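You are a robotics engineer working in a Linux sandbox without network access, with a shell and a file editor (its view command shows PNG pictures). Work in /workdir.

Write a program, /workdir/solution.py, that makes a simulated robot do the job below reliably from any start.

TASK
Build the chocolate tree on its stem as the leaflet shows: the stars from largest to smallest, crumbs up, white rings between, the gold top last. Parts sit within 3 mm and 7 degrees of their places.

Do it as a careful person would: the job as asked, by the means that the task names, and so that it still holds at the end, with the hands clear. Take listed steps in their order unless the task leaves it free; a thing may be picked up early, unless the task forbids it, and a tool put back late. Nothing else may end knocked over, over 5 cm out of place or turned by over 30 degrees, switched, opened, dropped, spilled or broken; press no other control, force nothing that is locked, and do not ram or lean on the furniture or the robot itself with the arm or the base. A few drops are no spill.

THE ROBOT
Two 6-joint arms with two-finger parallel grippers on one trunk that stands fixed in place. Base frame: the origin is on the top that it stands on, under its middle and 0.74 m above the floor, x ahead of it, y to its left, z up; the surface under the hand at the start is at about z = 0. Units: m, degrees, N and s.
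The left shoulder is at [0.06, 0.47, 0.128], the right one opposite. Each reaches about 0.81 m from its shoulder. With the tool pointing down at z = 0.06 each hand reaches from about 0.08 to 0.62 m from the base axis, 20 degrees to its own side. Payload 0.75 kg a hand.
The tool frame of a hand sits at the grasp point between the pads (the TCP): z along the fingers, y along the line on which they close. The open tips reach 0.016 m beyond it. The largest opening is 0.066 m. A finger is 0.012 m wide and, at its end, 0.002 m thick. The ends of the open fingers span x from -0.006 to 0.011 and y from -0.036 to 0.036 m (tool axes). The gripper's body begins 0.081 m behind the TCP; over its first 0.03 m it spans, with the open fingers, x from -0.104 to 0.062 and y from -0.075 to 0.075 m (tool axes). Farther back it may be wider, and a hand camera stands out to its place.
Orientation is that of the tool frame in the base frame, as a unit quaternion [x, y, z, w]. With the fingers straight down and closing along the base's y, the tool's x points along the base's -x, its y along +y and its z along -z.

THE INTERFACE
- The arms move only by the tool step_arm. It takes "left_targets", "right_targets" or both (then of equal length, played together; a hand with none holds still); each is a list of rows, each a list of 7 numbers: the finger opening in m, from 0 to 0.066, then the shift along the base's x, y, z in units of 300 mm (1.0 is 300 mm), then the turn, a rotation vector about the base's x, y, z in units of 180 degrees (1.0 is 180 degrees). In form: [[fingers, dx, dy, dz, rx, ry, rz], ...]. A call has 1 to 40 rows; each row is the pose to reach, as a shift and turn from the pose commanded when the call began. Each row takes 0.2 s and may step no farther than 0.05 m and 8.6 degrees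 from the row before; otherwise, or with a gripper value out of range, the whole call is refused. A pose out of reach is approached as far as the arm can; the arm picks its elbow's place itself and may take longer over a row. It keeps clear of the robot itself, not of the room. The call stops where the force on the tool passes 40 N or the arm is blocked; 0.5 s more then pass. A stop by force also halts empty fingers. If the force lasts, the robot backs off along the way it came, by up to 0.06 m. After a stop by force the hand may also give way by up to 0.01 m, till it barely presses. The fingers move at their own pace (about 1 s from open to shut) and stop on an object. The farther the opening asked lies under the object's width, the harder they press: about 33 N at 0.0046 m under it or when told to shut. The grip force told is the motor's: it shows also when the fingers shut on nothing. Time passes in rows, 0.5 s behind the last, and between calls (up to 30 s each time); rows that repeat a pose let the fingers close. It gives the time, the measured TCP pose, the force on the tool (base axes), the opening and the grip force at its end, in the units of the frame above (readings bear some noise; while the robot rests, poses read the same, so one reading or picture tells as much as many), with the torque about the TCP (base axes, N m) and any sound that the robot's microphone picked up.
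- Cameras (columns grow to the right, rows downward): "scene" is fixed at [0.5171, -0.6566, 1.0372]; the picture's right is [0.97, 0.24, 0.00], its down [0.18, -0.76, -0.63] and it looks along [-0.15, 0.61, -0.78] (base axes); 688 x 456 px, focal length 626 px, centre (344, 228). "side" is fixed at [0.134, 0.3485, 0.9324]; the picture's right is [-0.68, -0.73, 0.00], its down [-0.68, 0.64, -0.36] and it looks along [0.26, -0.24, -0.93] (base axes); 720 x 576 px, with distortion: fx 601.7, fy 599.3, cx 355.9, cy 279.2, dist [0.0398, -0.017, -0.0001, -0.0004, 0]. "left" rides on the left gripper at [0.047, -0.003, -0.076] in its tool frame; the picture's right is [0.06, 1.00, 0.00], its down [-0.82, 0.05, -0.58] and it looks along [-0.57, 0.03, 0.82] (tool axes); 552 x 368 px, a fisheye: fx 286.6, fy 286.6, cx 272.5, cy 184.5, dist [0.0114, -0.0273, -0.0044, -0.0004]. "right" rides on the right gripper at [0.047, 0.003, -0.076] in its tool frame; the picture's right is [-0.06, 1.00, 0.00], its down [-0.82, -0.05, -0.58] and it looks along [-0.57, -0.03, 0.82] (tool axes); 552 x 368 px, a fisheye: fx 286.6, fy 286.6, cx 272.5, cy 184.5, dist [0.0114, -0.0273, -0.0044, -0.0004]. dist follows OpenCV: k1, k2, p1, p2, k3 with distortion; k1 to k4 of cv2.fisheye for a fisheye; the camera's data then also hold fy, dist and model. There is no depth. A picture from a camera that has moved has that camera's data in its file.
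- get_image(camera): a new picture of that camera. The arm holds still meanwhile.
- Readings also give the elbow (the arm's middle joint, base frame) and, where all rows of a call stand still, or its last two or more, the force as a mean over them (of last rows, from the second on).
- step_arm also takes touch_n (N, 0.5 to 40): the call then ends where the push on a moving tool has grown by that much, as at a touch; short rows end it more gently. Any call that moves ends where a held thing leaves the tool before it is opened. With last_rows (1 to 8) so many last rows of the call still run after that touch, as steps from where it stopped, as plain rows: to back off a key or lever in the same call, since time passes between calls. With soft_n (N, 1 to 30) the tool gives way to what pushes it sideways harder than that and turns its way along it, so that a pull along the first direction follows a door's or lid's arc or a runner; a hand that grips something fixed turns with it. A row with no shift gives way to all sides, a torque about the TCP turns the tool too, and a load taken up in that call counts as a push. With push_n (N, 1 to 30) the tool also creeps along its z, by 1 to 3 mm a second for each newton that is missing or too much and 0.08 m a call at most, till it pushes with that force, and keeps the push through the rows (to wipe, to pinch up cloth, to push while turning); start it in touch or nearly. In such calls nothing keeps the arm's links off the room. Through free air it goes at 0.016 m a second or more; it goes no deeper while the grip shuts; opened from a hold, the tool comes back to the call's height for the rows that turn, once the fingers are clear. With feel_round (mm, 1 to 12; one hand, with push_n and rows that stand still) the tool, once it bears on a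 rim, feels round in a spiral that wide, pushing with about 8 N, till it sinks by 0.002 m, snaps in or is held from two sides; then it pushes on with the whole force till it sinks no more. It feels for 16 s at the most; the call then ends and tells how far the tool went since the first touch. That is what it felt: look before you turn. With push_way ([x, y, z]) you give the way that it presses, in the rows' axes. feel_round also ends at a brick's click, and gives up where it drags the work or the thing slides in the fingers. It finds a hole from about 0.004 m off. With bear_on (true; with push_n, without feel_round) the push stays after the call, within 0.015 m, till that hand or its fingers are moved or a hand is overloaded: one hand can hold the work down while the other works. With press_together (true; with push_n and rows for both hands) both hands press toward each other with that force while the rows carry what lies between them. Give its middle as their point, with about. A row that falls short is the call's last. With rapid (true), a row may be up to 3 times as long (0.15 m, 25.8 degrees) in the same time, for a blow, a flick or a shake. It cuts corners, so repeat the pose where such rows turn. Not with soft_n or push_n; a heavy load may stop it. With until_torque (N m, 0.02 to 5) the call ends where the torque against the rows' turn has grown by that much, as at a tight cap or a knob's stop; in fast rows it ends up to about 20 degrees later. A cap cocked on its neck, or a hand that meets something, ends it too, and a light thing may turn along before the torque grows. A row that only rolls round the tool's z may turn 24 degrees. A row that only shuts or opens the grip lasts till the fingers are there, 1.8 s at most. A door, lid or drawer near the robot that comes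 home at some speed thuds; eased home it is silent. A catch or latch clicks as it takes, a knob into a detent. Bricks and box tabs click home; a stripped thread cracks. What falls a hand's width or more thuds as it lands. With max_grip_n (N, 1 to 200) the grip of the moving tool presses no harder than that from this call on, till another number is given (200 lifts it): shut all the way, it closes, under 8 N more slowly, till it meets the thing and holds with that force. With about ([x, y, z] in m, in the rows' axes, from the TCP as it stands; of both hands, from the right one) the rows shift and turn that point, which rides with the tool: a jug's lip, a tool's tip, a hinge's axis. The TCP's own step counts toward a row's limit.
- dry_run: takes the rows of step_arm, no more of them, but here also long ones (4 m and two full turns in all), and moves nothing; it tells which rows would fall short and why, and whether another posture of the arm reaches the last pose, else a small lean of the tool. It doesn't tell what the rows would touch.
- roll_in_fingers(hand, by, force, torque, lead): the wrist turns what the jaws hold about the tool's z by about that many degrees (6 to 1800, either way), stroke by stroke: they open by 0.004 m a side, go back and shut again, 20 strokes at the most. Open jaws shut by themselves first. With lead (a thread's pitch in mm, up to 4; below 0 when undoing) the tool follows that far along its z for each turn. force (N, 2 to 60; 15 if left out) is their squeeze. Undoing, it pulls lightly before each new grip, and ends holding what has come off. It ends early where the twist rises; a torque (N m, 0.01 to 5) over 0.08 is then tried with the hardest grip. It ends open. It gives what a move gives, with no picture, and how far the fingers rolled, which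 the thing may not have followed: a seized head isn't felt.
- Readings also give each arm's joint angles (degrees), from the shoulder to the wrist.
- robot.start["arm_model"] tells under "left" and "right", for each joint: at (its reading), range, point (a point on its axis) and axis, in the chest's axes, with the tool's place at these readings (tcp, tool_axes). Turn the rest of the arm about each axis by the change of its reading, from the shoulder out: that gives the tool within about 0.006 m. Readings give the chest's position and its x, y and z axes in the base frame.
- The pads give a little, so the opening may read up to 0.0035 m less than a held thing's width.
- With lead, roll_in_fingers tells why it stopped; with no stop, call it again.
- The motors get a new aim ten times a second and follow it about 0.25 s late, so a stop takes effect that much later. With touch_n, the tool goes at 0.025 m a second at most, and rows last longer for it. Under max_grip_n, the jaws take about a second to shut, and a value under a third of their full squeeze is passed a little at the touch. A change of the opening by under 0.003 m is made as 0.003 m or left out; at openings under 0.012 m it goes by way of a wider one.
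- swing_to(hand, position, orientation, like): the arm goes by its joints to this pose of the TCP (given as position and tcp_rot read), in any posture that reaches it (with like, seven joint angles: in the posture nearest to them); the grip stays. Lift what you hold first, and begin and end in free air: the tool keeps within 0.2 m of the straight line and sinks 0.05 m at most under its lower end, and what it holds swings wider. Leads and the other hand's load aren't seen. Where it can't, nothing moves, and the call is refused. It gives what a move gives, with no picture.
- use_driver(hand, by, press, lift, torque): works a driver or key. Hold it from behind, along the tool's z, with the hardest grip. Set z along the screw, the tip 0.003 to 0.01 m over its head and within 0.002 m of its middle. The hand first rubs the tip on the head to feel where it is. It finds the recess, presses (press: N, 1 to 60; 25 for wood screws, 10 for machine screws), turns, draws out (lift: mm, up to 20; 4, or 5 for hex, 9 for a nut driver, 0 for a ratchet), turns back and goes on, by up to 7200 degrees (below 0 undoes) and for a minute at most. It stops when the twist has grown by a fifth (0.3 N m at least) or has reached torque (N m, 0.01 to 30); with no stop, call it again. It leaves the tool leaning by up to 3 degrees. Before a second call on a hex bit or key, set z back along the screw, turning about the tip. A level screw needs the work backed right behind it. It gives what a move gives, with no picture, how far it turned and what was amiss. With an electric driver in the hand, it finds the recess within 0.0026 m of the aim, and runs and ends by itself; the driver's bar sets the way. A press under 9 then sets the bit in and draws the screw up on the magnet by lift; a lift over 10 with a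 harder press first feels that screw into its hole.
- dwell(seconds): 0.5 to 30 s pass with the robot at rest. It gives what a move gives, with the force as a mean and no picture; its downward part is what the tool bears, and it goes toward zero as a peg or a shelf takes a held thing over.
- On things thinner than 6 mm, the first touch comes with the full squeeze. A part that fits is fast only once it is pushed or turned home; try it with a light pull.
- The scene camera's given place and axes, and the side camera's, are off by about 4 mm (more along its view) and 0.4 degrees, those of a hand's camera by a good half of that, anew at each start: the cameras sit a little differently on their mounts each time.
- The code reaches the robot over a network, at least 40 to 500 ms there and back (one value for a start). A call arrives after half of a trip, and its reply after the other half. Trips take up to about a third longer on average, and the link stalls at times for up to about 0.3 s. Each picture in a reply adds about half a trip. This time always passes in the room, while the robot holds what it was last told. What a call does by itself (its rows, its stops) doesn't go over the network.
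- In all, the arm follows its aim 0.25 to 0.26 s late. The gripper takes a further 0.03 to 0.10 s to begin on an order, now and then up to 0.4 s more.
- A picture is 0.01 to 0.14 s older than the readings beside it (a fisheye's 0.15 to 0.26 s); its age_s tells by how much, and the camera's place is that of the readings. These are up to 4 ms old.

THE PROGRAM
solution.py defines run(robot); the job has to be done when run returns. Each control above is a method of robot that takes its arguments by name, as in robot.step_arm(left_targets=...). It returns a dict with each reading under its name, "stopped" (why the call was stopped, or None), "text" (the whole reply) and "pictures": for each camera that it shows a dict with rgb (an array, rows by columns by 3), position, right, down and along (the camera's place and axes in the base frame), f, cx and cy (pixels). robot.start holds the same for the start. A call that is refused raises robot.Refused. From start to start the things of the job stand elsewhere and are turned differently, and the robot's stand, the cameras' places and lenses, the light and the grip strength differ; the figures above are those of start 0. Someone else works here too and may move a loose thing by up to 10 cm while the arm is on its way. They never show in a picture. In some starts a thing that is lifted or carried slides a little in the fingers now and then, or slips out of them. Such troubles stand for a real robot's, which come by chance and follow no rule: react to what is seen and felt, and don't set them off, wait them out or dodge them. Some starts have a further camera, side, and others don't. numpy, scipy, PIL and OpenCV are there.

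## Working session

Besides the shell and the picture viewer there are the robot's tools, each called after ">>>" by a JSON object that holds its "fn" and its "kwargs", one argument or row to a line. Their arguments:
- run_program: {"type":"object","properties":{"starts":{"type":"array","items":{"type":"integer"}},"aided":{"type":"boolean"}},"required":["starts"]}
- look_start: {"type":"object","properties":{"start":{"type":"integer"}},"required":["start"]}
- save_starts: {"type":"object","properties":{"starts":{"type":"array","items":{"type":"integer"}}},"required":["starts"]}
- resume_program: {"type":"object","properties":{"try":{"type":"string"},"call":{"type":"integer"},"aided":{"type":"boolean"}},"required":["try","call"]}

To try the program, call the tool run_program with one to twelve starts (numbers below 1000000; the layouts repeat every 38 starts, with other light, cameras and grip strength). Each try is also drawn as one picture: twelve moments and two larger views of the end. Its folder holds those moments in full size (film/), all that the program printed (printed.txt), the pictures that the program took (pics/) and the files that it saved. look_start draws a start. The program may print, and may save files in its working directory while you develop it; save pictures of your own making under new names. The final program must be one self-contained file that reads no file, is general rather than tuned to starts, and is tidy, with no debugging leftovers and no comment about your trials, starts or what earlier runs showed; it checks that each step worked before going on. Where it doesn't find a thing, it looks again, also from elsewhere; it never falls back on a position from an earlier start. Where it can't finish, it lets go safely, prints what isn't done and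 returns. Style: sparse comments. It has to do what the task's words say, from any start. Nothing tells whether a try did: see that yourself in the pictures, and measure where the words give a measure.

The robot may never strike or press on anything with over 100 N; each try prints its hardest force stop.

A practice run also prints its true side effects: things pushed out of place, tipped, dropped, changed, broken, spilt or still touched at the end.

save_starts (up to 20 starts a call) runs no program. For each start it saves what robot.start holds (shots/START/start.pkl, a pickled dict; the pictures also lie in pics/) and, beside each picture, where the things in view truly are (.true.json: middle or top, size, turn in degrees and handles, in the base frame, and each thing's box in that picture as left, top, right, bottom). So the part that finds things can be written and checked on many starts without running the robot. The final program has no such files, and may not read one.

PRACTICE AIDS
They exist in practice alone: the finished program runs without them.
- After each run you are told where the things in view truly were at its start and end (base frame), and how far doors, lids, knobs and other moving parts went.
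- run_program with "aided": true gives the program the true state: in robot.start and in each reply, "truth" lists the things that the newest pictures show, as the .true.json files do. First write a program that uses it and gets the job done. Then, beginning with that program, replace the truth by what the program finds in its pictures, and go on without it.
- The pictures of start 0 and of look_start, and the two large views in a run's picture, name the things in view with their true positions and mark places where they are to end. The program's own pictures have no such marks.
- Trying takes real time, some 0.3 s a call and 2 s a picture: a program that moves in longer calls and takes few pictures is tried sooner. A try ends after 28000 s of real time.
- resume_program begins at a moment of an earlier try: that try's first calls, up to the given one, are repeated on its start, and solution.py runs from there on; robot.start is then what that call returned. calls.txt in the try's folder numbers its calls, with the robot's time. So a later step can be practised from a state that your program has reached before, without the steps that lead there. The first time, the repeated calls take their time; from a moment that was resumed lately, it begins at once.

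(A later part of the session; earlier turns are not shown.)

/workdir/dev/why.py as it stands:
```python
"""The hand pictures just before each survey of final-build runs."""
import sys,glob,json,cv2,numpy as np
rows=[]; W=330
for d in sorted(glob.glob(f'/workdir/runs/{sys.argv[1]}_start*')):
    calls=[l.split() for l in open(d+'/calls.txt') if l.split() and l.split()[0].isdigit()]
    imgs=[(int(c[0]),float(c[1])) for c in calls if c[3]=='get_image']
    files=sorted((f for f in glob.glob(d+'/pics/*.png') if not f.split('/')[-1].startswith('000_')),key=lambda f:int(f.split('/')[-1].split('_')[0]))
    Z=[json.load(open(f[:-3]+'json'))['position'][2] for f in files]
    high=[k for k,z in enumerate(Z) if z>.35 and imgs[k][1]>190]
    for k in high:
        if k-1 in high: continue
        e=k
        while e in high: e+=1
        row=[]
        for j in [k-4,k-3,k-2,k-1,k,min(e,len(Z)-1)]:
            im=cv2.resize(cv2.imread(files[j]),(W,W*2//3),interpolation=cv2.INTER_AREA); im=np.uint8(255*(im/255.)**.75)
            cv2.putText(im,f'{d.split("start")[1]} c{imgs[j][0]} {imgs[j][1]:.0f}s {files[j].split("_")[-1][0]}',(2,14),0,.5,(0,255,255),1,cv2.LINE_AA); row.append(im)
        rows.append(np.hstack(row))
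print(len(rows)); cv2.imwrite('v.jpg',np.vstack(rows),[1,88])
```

>>> {"fn": "run_program", "kwargs": {
  "starts": [239,240,241,242,243,244,245,246,247,248,249,250],
  "aided": false
}}

```text
start 239: the program ran to its end; ended at 923 s after 480 calls; force stops 0; side effects: none; picture: runs/041_start239/film.png
truly, at the start (base frame, m): chocolate tree stem middle [0.2, -0.007, 0.073], turned -95.0 degrees; largest chocolate star middle [0.115, 0.16, 0.006], turned -168.0 degrees; white chocolate ring middle [0.332, 0.109, 0.006], turned -41.0 degrees; large chocolate star middle [0.159, -0.148, 0.006], turned -86.0 degrees; white chocolate ring middle [0.341, -0.05, 0.006], turned -56.0 degrees; medium chocolate star middle [0.165, 0.314, 0.006], turned -59.0 degrees; white chocolate ring middle [0.254, 0.204, 0.006], turned -89.0 degrees; small chocolate star middle [0.104, -0.277, 0.006], turned -125.0 degrees; white chocolate ring middle [0.311, -0.124, 0.006], turned -152.0 degrees; smallest chocolate star middle [0.318, 0.272, 0.006], turned -48.0 degrees; gold tree top middle [0.237, -0.252, 0.026], turned 43.0 degrees; tree leaflet middle [0.504, 0.049, 0.133], turned -81.0 degrees
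truly, at the end (base frame, m): chocolate tree stem middle [0.2, -0.007, 0.073], turned -95.0 degrees; largest chocolate star middle [0.2, -0.006, 0.036], turned -155.0 degrees; white chocolate ring middle [0.199, -0.006, 0.116], turned -56.0 degrees; large chocolate star middle [0.2, -0.007, 0.059], turned -124.0 degrees; white chocolate ring middle [0.199, -0.007, 0.07], turned -70.0 degrees; medium chocolate star middle [0.2, -0.006, 0.081], turned -35.0 degrees; white chocolate ring middle [0.199, -0.006, 0.093], turned -103.0 degrees; small chocolate star middle [0.2, -0.007, 0.104], turned -65.0 degrees; white chocolate ring middle [0.2, -0.007, 0.047], turned -179.0 degrees; smallest chocolate star middle [0.199, -0.006, 0.127], turned -94.0 degrees; gold tree top middle [0.2, -0.006, 0.158], turned 86.0 degrees; cereal bowl middle [0.56, 0.51, 0.034], turned -90.0 degrees; pie dish middle [0.51, -0.53, 0.023], turned -90.0 degrees

start 240: the program ran to its end; ended at 932 s after 458 calls; force stops 0; side effects: none; picture: runs/041_start240/film.png
truly, at the start (base frame, m): chocolate tree stem middle [0.142, 0.005, 0.073], turned 96.0 degrees; largest chocolate star middle [0.073, 0.156, 0.006], turned -87.0 degrees; white chocolate ring middle [0.171, 0.116, 0.006], turned -91.0 degrees; large chocolate star middle [0.064, -0.165, 0.006], turned -70.0 degrees; white chocolate ring middle [0.216, -0.115, 0.006], turned 123.0 degrees; medium chocolate star middle [0.064, 0.31, 0.006], turned -127.0 degrees; white chocolate ring middle [0.25, 0.19, 0.006], turned -80.0 degrees; small chocolate star middle [0.076, -0.294, 0.006], turned -169.0 degrees; white chocolate ring middle [0.259, -0.224, 0.006], turned -89.0 degrees; smallest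 chocolate star middle [0.295, 0.344, 0.006], turned -154.0 degrees; gold tree top middle [0.224, -0.283, 0.026], turned -95.0 degrees; tree leaflet middle [0.399, 0.06, 0.133], turned -88.0 degrees; pie dish middle [0.46, -0.53, 0.023], turned -90.0 degrees
truly, at the end (base frame, m): chocolate tree stem middle [0.142, 0.005, 0.073], turned 96.0 degrees; largest chocolate star middle [0.142, 0.005, 0.036], turned -84.0 degrees; white chocolate ring middle [0.142, 0.006, 0.116], turned -115.0 degrees; large chocolate star middle [0.141, 0.005, 0.059], turned -114.0 degrees; white chocolate ring middle [0.141, 0.005, 0.047], turned 140.0 degrees; medium chocolate star middle [0.141, 0.005, 0.081], turned 96.0 degrees; white chocolate ring middle [0.141, 0.005, 0.093], turned -9.0 degrees; small chocolate star middle [0.142, 0.005, 0.104], turned -114.0 degrees; white chocolate ring middle [0.141, 0.005, 0.07], turned 6.0 degrees; smallest chocolate star middle [0.142, 0.006, 0.127], turned -145.0 degrees; gold tree top middle [0.141, 0.006, 0.158], turned -84.0 degrees; cereal bowl middle [0.51, 0.51, 0.034], turned -90.0 degrees; pie dish middle [0.46, -0.53, 0.023], turned -90.0 degrees

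start 241: the program ran to its end; ended at 1014 s after 488 calls; force stops 0; side effects: none; picture: runs/041_start241/film.png
truly, at the start (base frame, m): chocolate tree stem middle [0.173, -0.004, 0.073], turned -89.0 degrees; largest chocolate star middle [0.158, 0.15, 0.006], turned -93.0 degrees; white chocolate ring middle [0.262, 0.114, 0.006], turned -69.0 degrees; large chocolate star middle [0.057, -0.143, 0.006], turned -79.0 degrees; white chocolate ring middle [0.264, -0.148, 0.006], turned -125.0 degrees; medium chocolate star middle [0.161, 0.288, 0.006], turned -31.0 degrees; white chocolate ring middle [0.254, 0.183, 0.006], turned -96.0 degrees; small chocolate star middle [0.05, -0.283, 0.006], turned -62.0 degrees; white chocolate ring middle [0.194, -0.147, 0.006], turned -82.0 degrees; smallest chocolate star middle [0.377, 0.34, 0.006], turned 114.0 degrees; gold tree top middle [0.279, -0.287, 0.026], turned -89.0 degrees; tree leaflet middle [0.475, -0.051, 0.133], turned -105.0 degrees
truly, at the end (base frame, m): chocolate tree stem middle [0.173, -0.003, 0.073], turned -89.0 degrees; largest chocolate star middle [0.173, -0.003, 0.036], turned -89.0 degrees; white chocolate ring middle [0.173, -0.003, 0.116], turned -117.0 degrees; large chocolate star middle [0.173, -0.003, 0.059], turned -119.0 degrees; white chocolate ring middle [0.173, -0.003, 0.047], turned -133.0 degrees; medium chocolate star middle [0.173, -0.003, 0.081], turned -29.0 degrees; white chocolate ring middle [0.173, -0.003, 0.093], turned -65.0 degrees; small chocolate star middle [0.173, -0.003, 0.104], turned -59.0 degrees; white chocolate ring middle [0.173, -0.004, 0.07], turned -69.0 degrees; smallest chocolate star middle [0.173, -0.003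, 0.127], turned 31.0 degrees; gold tree top middle [0.173, -0.003, 0.158], turned -89.0 degrees; cereal bowl middle [0.56, 0.51, 0.034], turned -90.0 degrees; pie dish middle [0.51, -0.53, 0.023], turned -90.0 degrees; tree leaflet middle [0.475, -0.051, 0.133], turned -105.0 degrees

start 242: the program ran to its end; ended at 1015 s after 443 calls; force stops 0; side effects: none; picture: runs/041_start242/film.png
truly, at the start (base frame, m): chocolate tree stem middle [0.242, 0.007, 0.073], turned -85.0 degrees; largest chocolate star middle [0.23, 0.15, 0.006], turned -90.0 degrees; white chocolate ring middle [0.359, -0.006, 0.006], turned -108.0 degrees; large chocolate star middle [0.244, -0.123, 0.006], turned -178.0 degrees; white chocolate ring middle [0.33, -0.147, 0.006], turned 19.0 degrees; medium chocolate star middle [0.14, 0.29, 0.006], turned -25.0 degrees; white chocolate ring middle [0.332, 0.139, 0.006], turned -157.0 degrees; small chocolate star middle [0.245, -0.264, 0.006], turned -172.0 degrees; white chocolate ring middle [0.372, -0.225, 0.006], turned -65.0 degrees; smallest chocolate star middle [0.314, 0.309, 0.006], turned -20.0 degrees; gold tree top middle [0.324, -0.314, 0.026], turned -92.0 degrees; tree leaflet middle [0.55, 0.091, 0.133], turned -72.0 degrees
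truly, at the end (base frame, m): chocolate tree stem middle [0.242, 0.007, 0.073], turned -85.0 degrees; largest chocolate star middle [0.242, 0.006, 0.036], turned -85.0 degrees; white chocolate ring middle [0.241, 0.006, 0.093], turned -156.0 degrees; large chocolate star middle [0.241, 0.007, 0.059], turned -175.0 degrees; white chocolate ring middle [0.241, 0.007, 0.07], turned 32.0 degrees; medium chocolate star middle [0.242, 0.006, 0.081], turned 34.0 degrees; white chocolate ring middle [0.241, 0.007, 0.116], turned -175.0 degrees; small chocolate star middle [0.241, 0.006, 0.104], turned -115.0 degrees; white chocolate ring middle [0.242, 0.007, 0.047], turned -31.0 degrees; smallest chocolate star middle [0.242, 0.006, 0.127], turned -85.0 degrees; gold tree top middle [0.241, 0.007, 0.158], turned -85.0 degrees

start 243: the program ran to its end; ended at 1215 s after 528 calls; force stops 0; side effects: none; picture: runs/041_start243/film.png
truly, at the start (base frame, m): chocolate tree stem middle [0.286, 0.054, 0.073], turned 86.0 degrees; largest chocolate star middle [0.113, 0.189, 0.006], turned -63.0 degrees; white chocolate ring middle [0.246, 0.161, 0.006], turned -100.0 degrees; large chocolate star middle [0.235, -0.121, 0.006], turned -19.0 degrees; white chocolate ring middle [0.343, -0.081, 0.006], turned -93.0 degrees; medium chocolate star middle [0.251, 0.269, 0.006], turned -67.0 degrees; white chocolate ring middle [0.351, 0.186, 0.006], turned -80.0 degrees; small chocolate star middle [0.238, -0.277, 0.006], turned -16.0 degrees; white chocolate ring middle [0.326, -0.144, 0.006], turned -86.0 degrees; smallest chocolate star middle [0.234, 0.425, 0.006], turned -101.0 degrees; gold tree top middle [0.382, -0.169, 0.026],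 turned -97.0 degrees; tree leaflet middle [0.549, 0.132, 0.133], turned -106.0 degrees
truly, at the end (base frame, m): chocolate tree stem middle [0.286, 0.054, 0.073], turned 86.0 degrees; largest chocolate star middle [0.286, 0.054, 0.036], turned -34.0 degrees; white chocolate ring middle [0.286, 0.054, 0.07], turned -52.0 degrees; large chocolate star middle [0.286, 0.055, 0.059], turned -4.0 degrees; white chocolate ring middle [0.286, 0.054, 0.093], turned -106.0 degrees; medium chocolate star middle [0.286, 0.054, 0.081], turned -34.0 degrees; white chocolate ring middle [0.286, 0.054, 0.047], turned -98.0 degrees; small chocolate star middle [0.286, 0.055, 0.104], turned -64.0 degrees; white chocolate ring middle [0.286, 0.054, 0.116], turned -39.0 degrees; smallest chocolate star middle [0.285, 0.055, 0.127], turned -94.0 degrees; gold tree top middle [0.286, 0.054, 0.158], turned -94.0 degrees; pie dish middle [0.56, -0.48, 0.023], turned -90.0 degrees

start 244: the program ran to its end; ended at 986 s after 507 calls; force stops 0; side effects: none; picture: runs/041_start244/film.png
truly, at the start (base frame, m): chocolate tree stem middle [0.285, 0.04, 0.073], turned -92.0 degrees; largest chocolate star middle [0.222, 0.187, 0.006], turned -86.0 degrees; white chocolate ring middle [0.42, 0.075, 0.006], turned -119.0 degrees; large chocolate star middle [0.204, -0.118, 0.006], turned -100.0 degrees; white chocolate ring middle [0.316, -0.082, 0.006], turned 122.0 degrees; medium chocolate star middle [0.202, 0.322, 0.006], turned -32.0 degrees; white chocolate ring middle [0.377, 0.2, 0.006], turned 100.0 degrees; small chocolate star middle [0.177, -0.281, 0.006], turned -68.0 degrees; white chocolate ring middle [0.319, -0.196, 0.006], turned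 -121.0 degrees; smallest chocolate star middle [0.349, 0.311, 0.006], turned 130.0 degrees; gold tree top middle [0.277, -0.253, 0.026], turned 111.0 degrees; tree leaflet middle [0.581, 0.002, 0.133], turned -96.0 degrees; pie dish middle [0.56, -0.48, 0.023], turned -90.0 degrees
truly, at the end (base frame, m): chocolate tree stem middle [0.285, 0.04, 0.073], turned -92.0 degrees; largest chocolate star middle [0.285, 0.04, 0.036], turned -92.0 degrees; white chocolate ring middle [0.284, 0.04, 0.07], turned -130.0 degrees; large chocolate star middle [0.284, 0.039, 0.059], turned -123.0 degrees; white chocolate ring middle [0.284, 0.039, 0.093], turned 131.0 degrees; medium chocolate star middle [0.284, 0.04, 0.081], turned -152.0 degrees; white chocolate ring middle [0.284, 0.04, 0.047], turned 124.0 degrees; small chocolate star middle [0.285, 0.039, 0.104], turned -62.0 degrees; white chocolate ring middle [0.284, 0.039, 0.116], turned -95.0 degrees; smallest chocolate star middle [0.284, 0.04, 0.127], turned 88.0 degrees; gold tree top middle [0.285, 0.039, 0.158], turned 88.0 degrees; pie dish middle [0.56, -0.48, 0.023], turned -90.0 degrees

start 245: the program ran to its end; ended at 1012 s after 471 calls; force stops 0; side effects: none; picture: runs/041_start245/film.png
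truly, at the start (base frame, m): chocolate tree stem middle [0.324, -0.008, 0.073], turned -93.0 degrees; largest chocolate star middle [0.153, 0.138, 0.006], turned -126.0 degrees; white chocolate ring middle [0.374, 0.117, 0.006], turned -117.0 degrees; large chocolate star middle [0.197, -0.163, 0.006], turned -70.0 degrees; white chocolate ring middle [0.338, -0.175, 0.006], turned -77.0 degrees; medium chocolate star middle [0.288, 0.2, 0.006], turned -76.0 degrees; white chocolate ring middle [0.373, 0.174, 0.006], turned -104.0 degrees; small chocolate star middle [0.235, -0.342, 0.006], turned 84.0 degrees; white chocolate ring middle [0.409, -0.249, 0.006], turned -78.0 degrees; smallest chocolate star middle [0.306, 0.305, 0.006], turned -65.0 degrees; gold tree top middle [0.31, -0.313, 0.026], turned -62.0 degrees; tree leaflet middle [0.589, -0.071, 0.133], turned -101.0 degrees
truly, at the end (base frame, m): chocolate tree stem middle [0.324, -0.008, 0.073], turned -93.0 degrees; largest chocolate star middle [0.324, -0.009, 0.036], turned -92.0 degrees; white chocolate ring middle [0.324, -0.008, 0.093], turned -111.0 degrees; large chocolate star middle [0.324, -0.009, 0.059], turned -62.0 degrees; white chocolate ring middle [0.324, -0.008, 0.047], turned -47.0 degrees; medium chocolate star middle [0.324, -0.009, 0.081], turned -32.0 degrees; white chocolate ring middle [0.324, -0.008, 0.07], turned -97.0 degrees; small chocolate star middle [0.324, -0.009, 0.104], turned 118.0 degrees; white chocolate ring middle [0.324, -0.008, 0.116], turned -96.0 degrees; smallest chocolate star middle [0.324, -0.008, 0.127], turned -31.0 degrees; gold tree top middle [0.324, -0.008, 0.158], turned -93.0 degrees

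start 246: the program ran to its end; ended at 1160 s after 573 calls; force stops 0; side effects: none; picture: runs/041_start246/film.png
truly, at the start (base frame, m): chocolate tree stem middle [0.32, 0.099, 0.073], turned -87.0 degrees; largest chocolate star middle [0.16, 0.181, 0.006], turned -77.0 degrees; white chocolate ring middle [0.324, 0.23, 0.006], turned 140.0 degrees; large chocolate star middle [0.164, -0.008, 0.006], turned -126.0 degrees; white chocolate ring middle [0.424, 0.013, 0.006], turned -116.0 degrees; medium chocolate star middle [0.197, 0.323, 0.006], turned 69.0 degrees; white chocolate ring middle [0.477, 0.194, 0.006], turned -79.0 degrees; small chocolate star middle [0.234, -0.139, 0.006], turned -45.0 degrees; white chocolate ring middle [0.336, -0.1, 0.006], turned -93.0 degrees; smallest chocolate star middle [0.466, 0.335, 0.006], turned -87.0 degrees; gold tree top middle [0.301, -0.234, 0.026], turned -106.0 degrees; tree leaflet middle [0.631, 0.083, 0.133], turned -87.0 degrees
truly, at the end (base frame, m): chocolate tree stem middle [0.319, 0.1, 0.073], turned -87.0 degrees; largest chocolate star middle [0.32, 0.1, 0.036], turned -28.0 degrees; large chocolate star middle [0.319, 0.101, 0.059], turned -57.0 degrees; white chocolate ring middle [0.319, 0.1, 0.116], turned -102.0 degrees; medium chocolate star middle [0.319, 0.101, 0.081], turned 93.0 degrees; small chocolate star middle [0.319, 0.101, 0.104], turned -117.0 degrees; white chocolate ring middle [0.319, 0.1, 0.093], turned -61.0 degrees; smallest chocolate star middle [0.319, 0.1, 0.127], turned -147.0 degrees; gold tree top middle [0.319, 0.1, 0.158], turned -87.0 degrees

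start 247: the program ran to its end; ended at 903 s after 483 calls; force stops 0; side effects: none; picture: runs/041_start247/film.png
truly, at the start (base frame, m): chocolate tree stem middle [0.209, 0.0, 0.073], turned -84.0 degrees; largest chocolate star middle [0.259, 0.154, 0.006], turned -87.0 degrees; white chocolate ring middle [0.355, 0.064, 0.006], turned -77.0 degrees; large chocolate star middle [0.234, -0.184, 0.006], turned 150.0 degrees; white chocolate ring middle [0.419, -0.055, 0.006], turned -77.0 degrees; medium chocolate star middle [0.091, 0.247, 0.006], turned -88.0 degrees; white chocolate ring middle [0.397, 0.166, 0.006], turned -80.0 degrees; small chocolate star middle [0.247, -0.343, 0.006], turned 171.0 degrees; white chocolate ring middle [0.406, -0.146, 0.006], turned -100.0 degrees; smallest chocolate star middle [0.291, 0.312, 0.006], turned -27.0 degrees; gold tree top middle [0.337, -0.281, 0.026], turned -79.0 degrees; tree leaflet middle [0.583, -0.123, 0.133], turned -81.0 degrees
truly, at the end (base frame, m): chocolate tree stem middle [0.209, 0.001, 0.073], turned -84.0 degrees; largest chocolate star middle [0.209, 0.001, 0.036], turned -144.0 degrees; white chocolate ring middle [0.209, 0.001, 0.093], turned -78.0 degrees; large chocolate star middle [0.208, 0.001, 0.059], turned -175.0 degrees; white chocolate ring middle [0.208, 0.001, 0.116], turned -84.0 degrees; medium chocolate star middle [0.209, 0.001, 0.081], turned -83.0 degrees; white chocolate ring middle [0.209, 0.001, 0.07], turned -106.0 degrees; small chocolate star middle [0.208, 0.001, 0.104], turned -174.0 degrees; white chocolate ring middle [0.209, 0.001, 0.047], turned -58.0 degrees; smallest chocolate star middle [0.209, 0.001, 0.127], turned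 -85.0 degrees; gold tree top middle [0.209, 0.001, 0.158], turned -84.0 degrees

start 248: the program ran to its end; ended at 961 s after 491 calls; force stops 0; side effects: none; picture: runs/041_start248/film.png
truly, at the start (base frame, m): chocolate tree stem middle [0.273, 0.132, 0.073], turned -94.0 degrees; largest chocolate star middle [0.28, 0.293, 0.006], turned -109.0 degrees; white chocolate ring middle [0.38, 0.187, 0.006], turned -58.0 degrees; large chocolate star middle [0.168, -0.025, 0.006], turned -109.0 degrees; white chocolate ring middle [0.421, 0.013, 0.006], turned -92.0 degrees; medium chocolate star middle [0.215, 0.456, 0.006], turned -67.0 degrees; white chocolate ring middle [0.437, 0.314, 0.006], turned -63.0 degrees; small chocolate star middle [0.303, -0.054, 0.006], turned -51.0 degrees; white chocolate ring middle [0.418, -0.052, 0.006], turned -73.0 degrees; smallest chocolate star middle [0.351, 0.441, 0.006], turned -23.0 degrees; gold tree top middle [0.266, -0.16, 0.026], turned 47.0 degrees; tree leaflet middle [0.603, 0.19, 0.133], turned -86.0 degrees
truly, at the end (base frame, m): chocolate tree stem middle [0.273, 0.132, 0.073], turned -94.0 degrees; largest chocolate star middle [0.273, 0.132, 0.036], turned -94.0 degrees; large chocolate star middle [0.273, 0.132, 0.059], turned -64.0 degrees; white chocolate ring middle [0.273, 0.132, 0.093], turned -86.0 degrees; medium chocolate star middle [0.273, 0.132, 0.081], turned 148.0 degrees; white chocolate ring middle [0.273, 0.132, 0.07], turned -2.0 degrees; small chocolate star middle [0.273, 0.132, 0.104], turned -64.0 degrees; white chocolate ring middle [0.273, 0.132, 0.116], turned -20.0 degrees; smallest chocolate star middle [0.273, 0.132, 0.127], turned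 -34.0 degrees; gold tree top middle [0.273, 0.132, 0.158], turned 86.0 degrees

start 249: the program ran to its end; ended at 1139 s after 559 calls; force stops 0; side effects: none; picture: runs/041_start249/film.png
truly, at the start (base frame, m): chocolate tree stem middle [0.33, 0.09, 0.073], turned -88.0 degrees; largest chocolate star middle [0.267, 0.259, 0.006], turned -88.0 degrees; white chocolate ring middle [0.381, 0.211, 0.006], turned -171.0 degrees; large chocolate star middle [0.195, -0.058, 0.006], turned -75.0 degrees; white chocolate ring middle [0.3, -0.141, 0.006], turned 166.0 degrees; medium chocolate star middle [0.214, 0.425, 0.006], turned -66.0 degrees; white chocolate ring middle [0.448, 0.29, 0.006], turned -72.0 degrees; small chocolate star middle [0.31, -0.216, 0.006], turned -83.0 degrees; white chocolate ring middle [0.366, -0.102, 0.006], turned -110.0 degrees; smallest chocolate star middle [0.418, 0.398, 0.006], turned -66.0 degrees; gold tree top middle [0.491, -0.205, 0.026], turned -17.0 degrees; tree leaflet middle [0.607, 0.087, 0.133], turned -82.0 degrees
truly, at the end (base frame, m): chocolate tree stem middle [0.33, 0.09, 0.073], turned -88.0 degrees; largest chocolate star middle [0.329, 0.09, 0.036], turned -88.0 degrees; large chocolate star middle [0.33, 0.091, 0.059], turned -58.0 degrees; white chocolate ring middle [0.329, 0.091, 0.07], turned -161.0 degrees; medium chocolate star middle [0.329, 0.091, 0.081], turned 32.0 degrees; white chocolate ring middle [0.33, 0.09, 0.116], turned 40.0 degrees; small chocolate star middle [0.329, 0.09, 0.104], turned -58.0 degrees; white chocolate ring middle [0.329, 0.09, 0.093], turned -77.0 degrees; smallest chocolate star middle [0.329, 0.09, 0.127], turned -89.0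 degrees; gold tree top middle [0.329, 0.09, 0.158], turned 92.0 degrees

start 250: the program ran to its end; ended at 1174 s after 521 calls; force stops 0; side effects: none; picture: runs/041_start250/film.png
truly, at the start (base frame, m): chocolate tree stem middle [0.225, 0.035, 0.073], turned -90.0 degrees; largest chocolate star middle [0.143, 0.186, 0.006], turned -80.0 degrees; white chocolate ring middle [0.277, 0.183, 0.006], turned -90.0 degrees; large chocolate star middle [0.174, -0.118, 0.006], turned -60.0 degrees; white chocolate ring middle [0.292, -0.066, 0.006], turned 154.0 degrees; medium chocolate star middle [0.156, 0.331, 0.006], turned -78.0 degrees; white chocolate ring middle [0.308, 0.254, 0.006], turned -86.0 degrees; small chocolate star middle [0.194, -0.279, 0.006], turned -71.0 degrees; white chocolate ring middle [0.303, -0.13, 0.006], turned -89.0 degrees; smallest chocolate star middle [0.368, 0.319, 0.006], turned 114.0 degrees; gold tree top middle [0.305, -0.245, 0.026], turned -86.0 degrees; tree leaflet middle [0.527, -0.036, 0.133], turned -99.0 degrees; cereal bowl middle [0.56, 0.56, 0.034], turned -90.0 degrees
truly, at the end (base frame, m): chocolate tree stem middle [0.224, 0.035, 0.073], turned -90.0 degrees; largest chocolate star middle [0.225, 0.035, 0.036], turned -90.0 degrees; white chocolate ring middle [0.224, 0.035, 0.047], turned -98.0 degrees; large chocolate star middle [0.225, 0.035, 0.059], turned -60.0 degrees; white chocolate ring middle [0.224, 0.035, 0.116], turned 144.0 degrees; medium chocolate star middle [0.224, 0.035, 0.081], turned 148.0 degrees; white chocolate ring middle [0.224, 0.035, 0.07], turned -152.0 degrees; small chocolate star middle [0.224, 0.035, 0.104], turned -60.0 degrees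; white chocolate ring middle [0.225, 0.035, 0.093], turned -79.0 degrees; smallest chocolate star middle [0.224, 0.035, 0.127], turned 30.0 degrees; gold tree top middle [0.224, 0.035, 0.158], turned -91.0 degrees; pie dish middle [0.51, -0.48, 0.023], turned -90.0 degrees; cereal bowl middle [0.56, 0.56, 0.034], turned -90.0 degrees
```

```bash
cd /workdir; cat runs/041_start*/printed.txt; python3 - <<'E'
D={239:(-95,-155,-124,-35,-65,-94,86),240:(96,-84,-114,96,-114,-145,-84),241:(-89,-89,-119,-29,-59,31,-89),242:(-85,-85,-175,34,-115,-85,-85),243:(86,-34,-4,-34,-64,-94,-94),244:(-92,-92,-123,-152,-62,88,88),245:(-93,-92,-62,-32,118,-31,-93),246:(-87,-28,-57,93,-117,-147,-87),247:(-84,-144,-175,-83,-174,-85,-84),248:(-94,-94,-64,148,-64,-34,86),249:(-88,-88,-58,32,-58,-89,92),250:(-90,-90,-60,148,-60,30,-91)}
for k,(s,*a) in D.items():
    print(k,[((y-s-o+p/2)%p)-p/2 for y,o,p in zip(a,(0,30,0,30,0,0),(60,)*5+(180,))])
E
cd dev; python3 fin.py 041; cp v.jpg v_fin.jpg; python3 why.py 041; cp v.jpg v_why.jpg; md5sum ../solution.py
```

```text
239 [0.0, 1.0, 0.0, 0.0, 1.0, 1.0]
240 [0.0, 0.0, 0.0, 0.0, -1.0, 0.0]
241 [0.0, 0.0, 0.0, 0.0, 0.0, 0.0]
242 [0.0, 0.0, -1.0, 0.0, 0.0, 0.0]
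243 [0.0, 0.0, 0.0, 0.0, 0.0, 0.0]
244 [0.0, -1.0, 0.0, 0.0, 0.0, 0.0]
245 [1.0, 1.0, 1.0, 1.0, 2.0, 0.0]
246 [-1.0, 0.0, 0.0, 0.0, 0.0, 0.0]
247 [0.0, -1.0, 1.0, 0.0, -1.0, 0.0]
248 [0.0, 0.0, 2.0, 0.0, 0.0, 0.0]
249 [0.0, 0.0, 0.0, 0.0, -1.0, 0.0]
250 [0.0, 0.0, -2.0, 0.0, 0.0, -1.0]
041_start239 pics 128 128 stack views 11 surveys at []
041_start240 pics 119 119 stack views 10 surveys at []
041_start241 pics 130 130 stack views 11 surveys at [(155, 356.8)]
041_start242 pics 118 118 stack views 11 surveys at []
041_start243 pics 134 134 stack views 11 surveys at []
041_start244 pics 130 130 stack views 11 surveys at []
041_start245 pics 126 126 stack views 10 surveys at [(343, 746.8)]
041_start246 pics 146 146 stack views 11 surveys at [(215, 454.7)]
041_start247 pics 128 128 stack views 11 surveys at [(312, 589.3)]
041_start248 pics 125 125 stack views 11 surveys at []
041_start249 pics 140 140 stack views 11 surveys at []
041_start250 pics 138 138 stack views 11 surveys at [(215, 513.0)]
5
b7adb097df1b58b93fa2b9806731e2d0  ../solution.py
```

View /workdir/dev/v_fin.jpg

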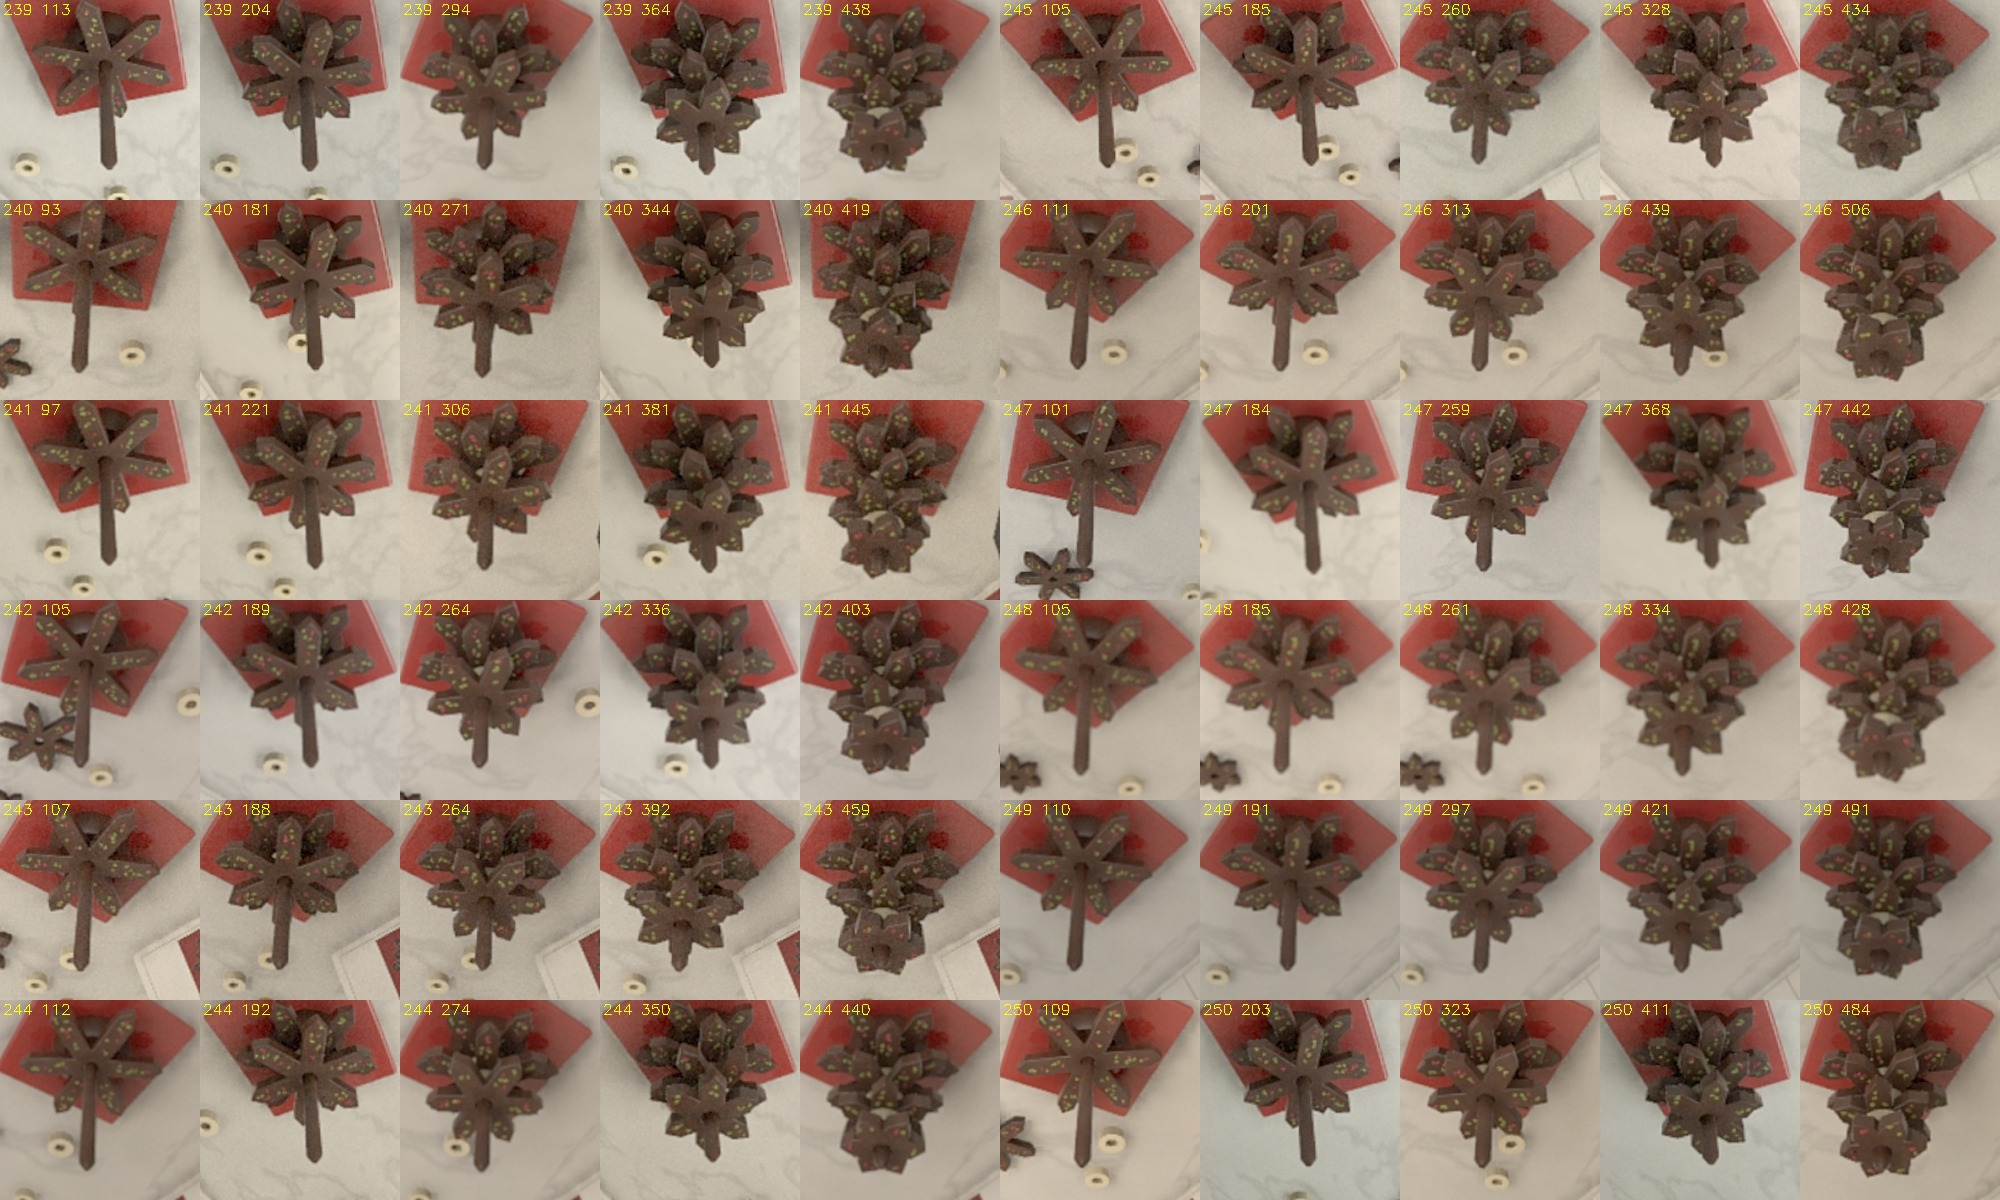

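View /workdir/dev/v_why.jpg

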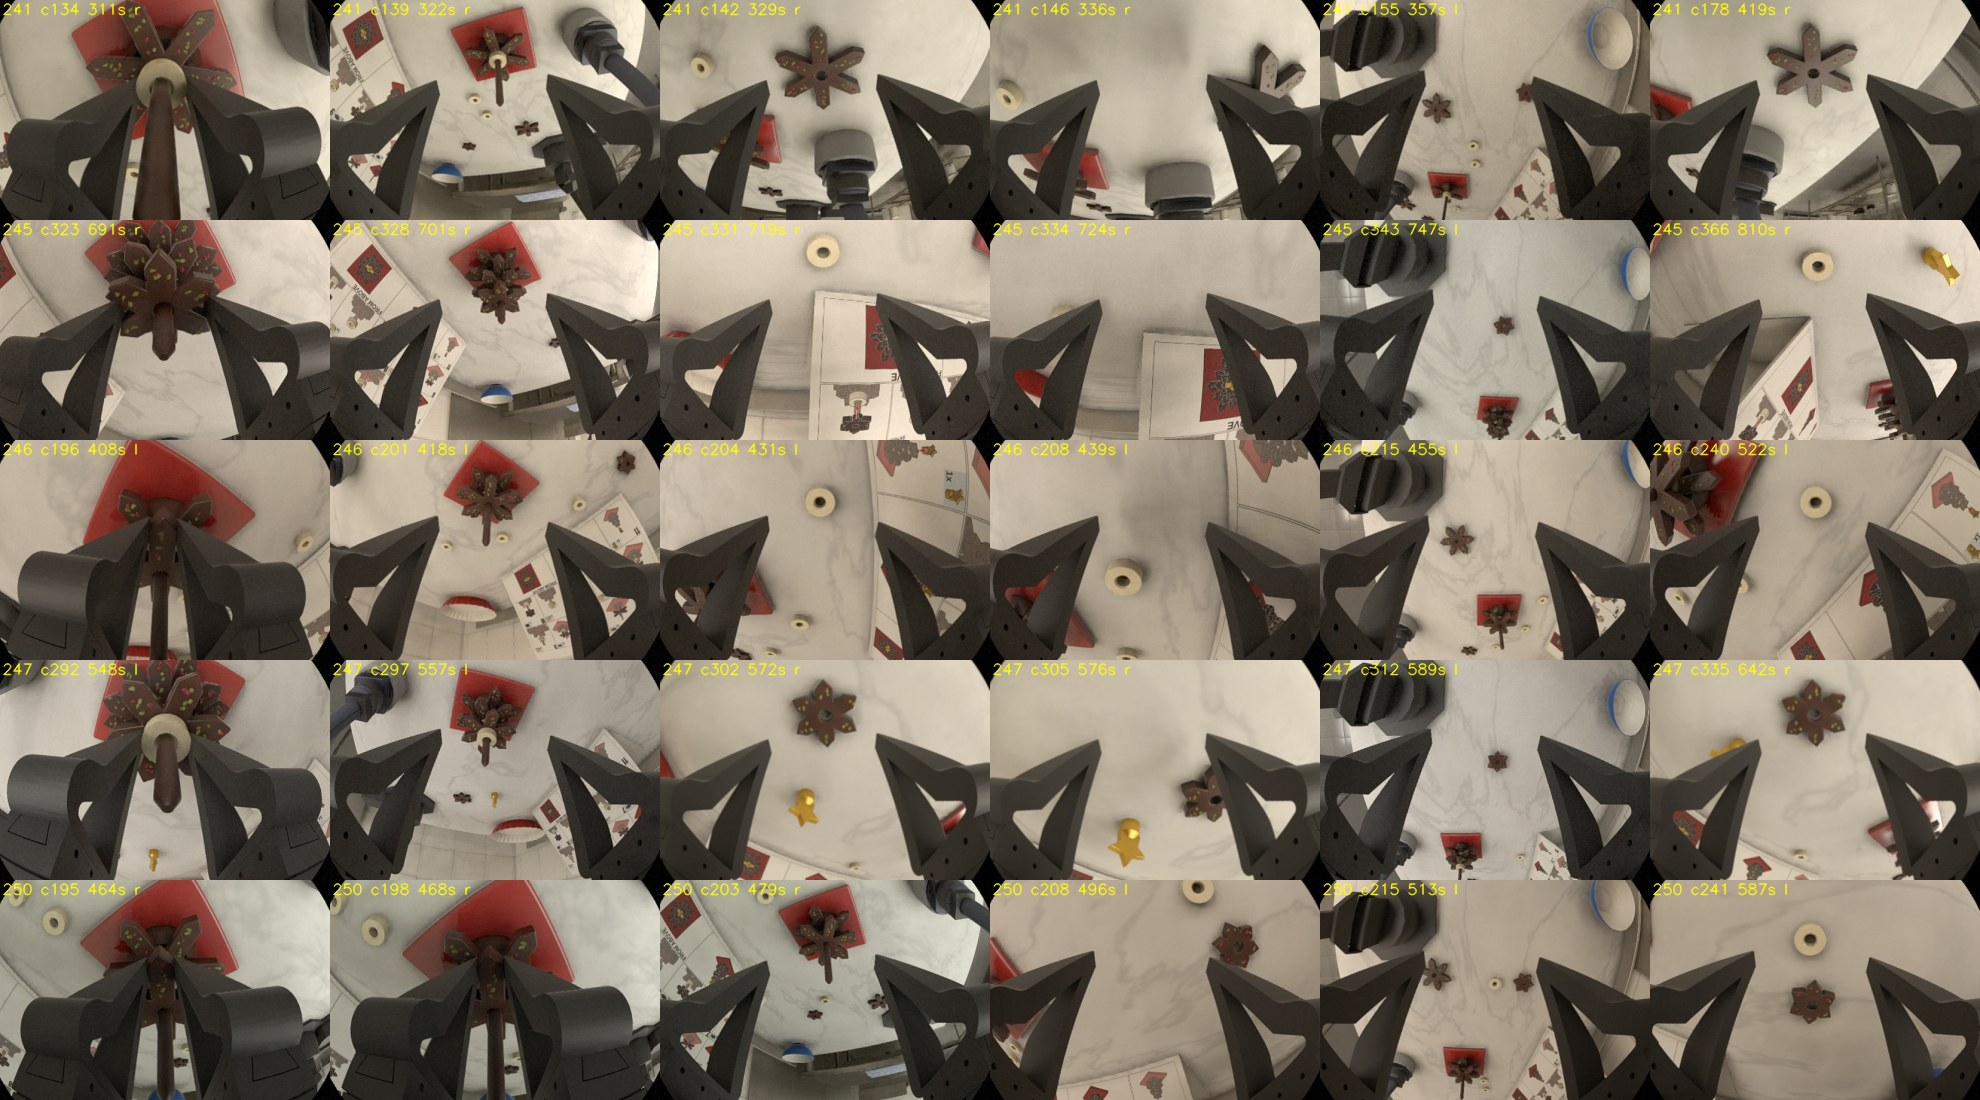

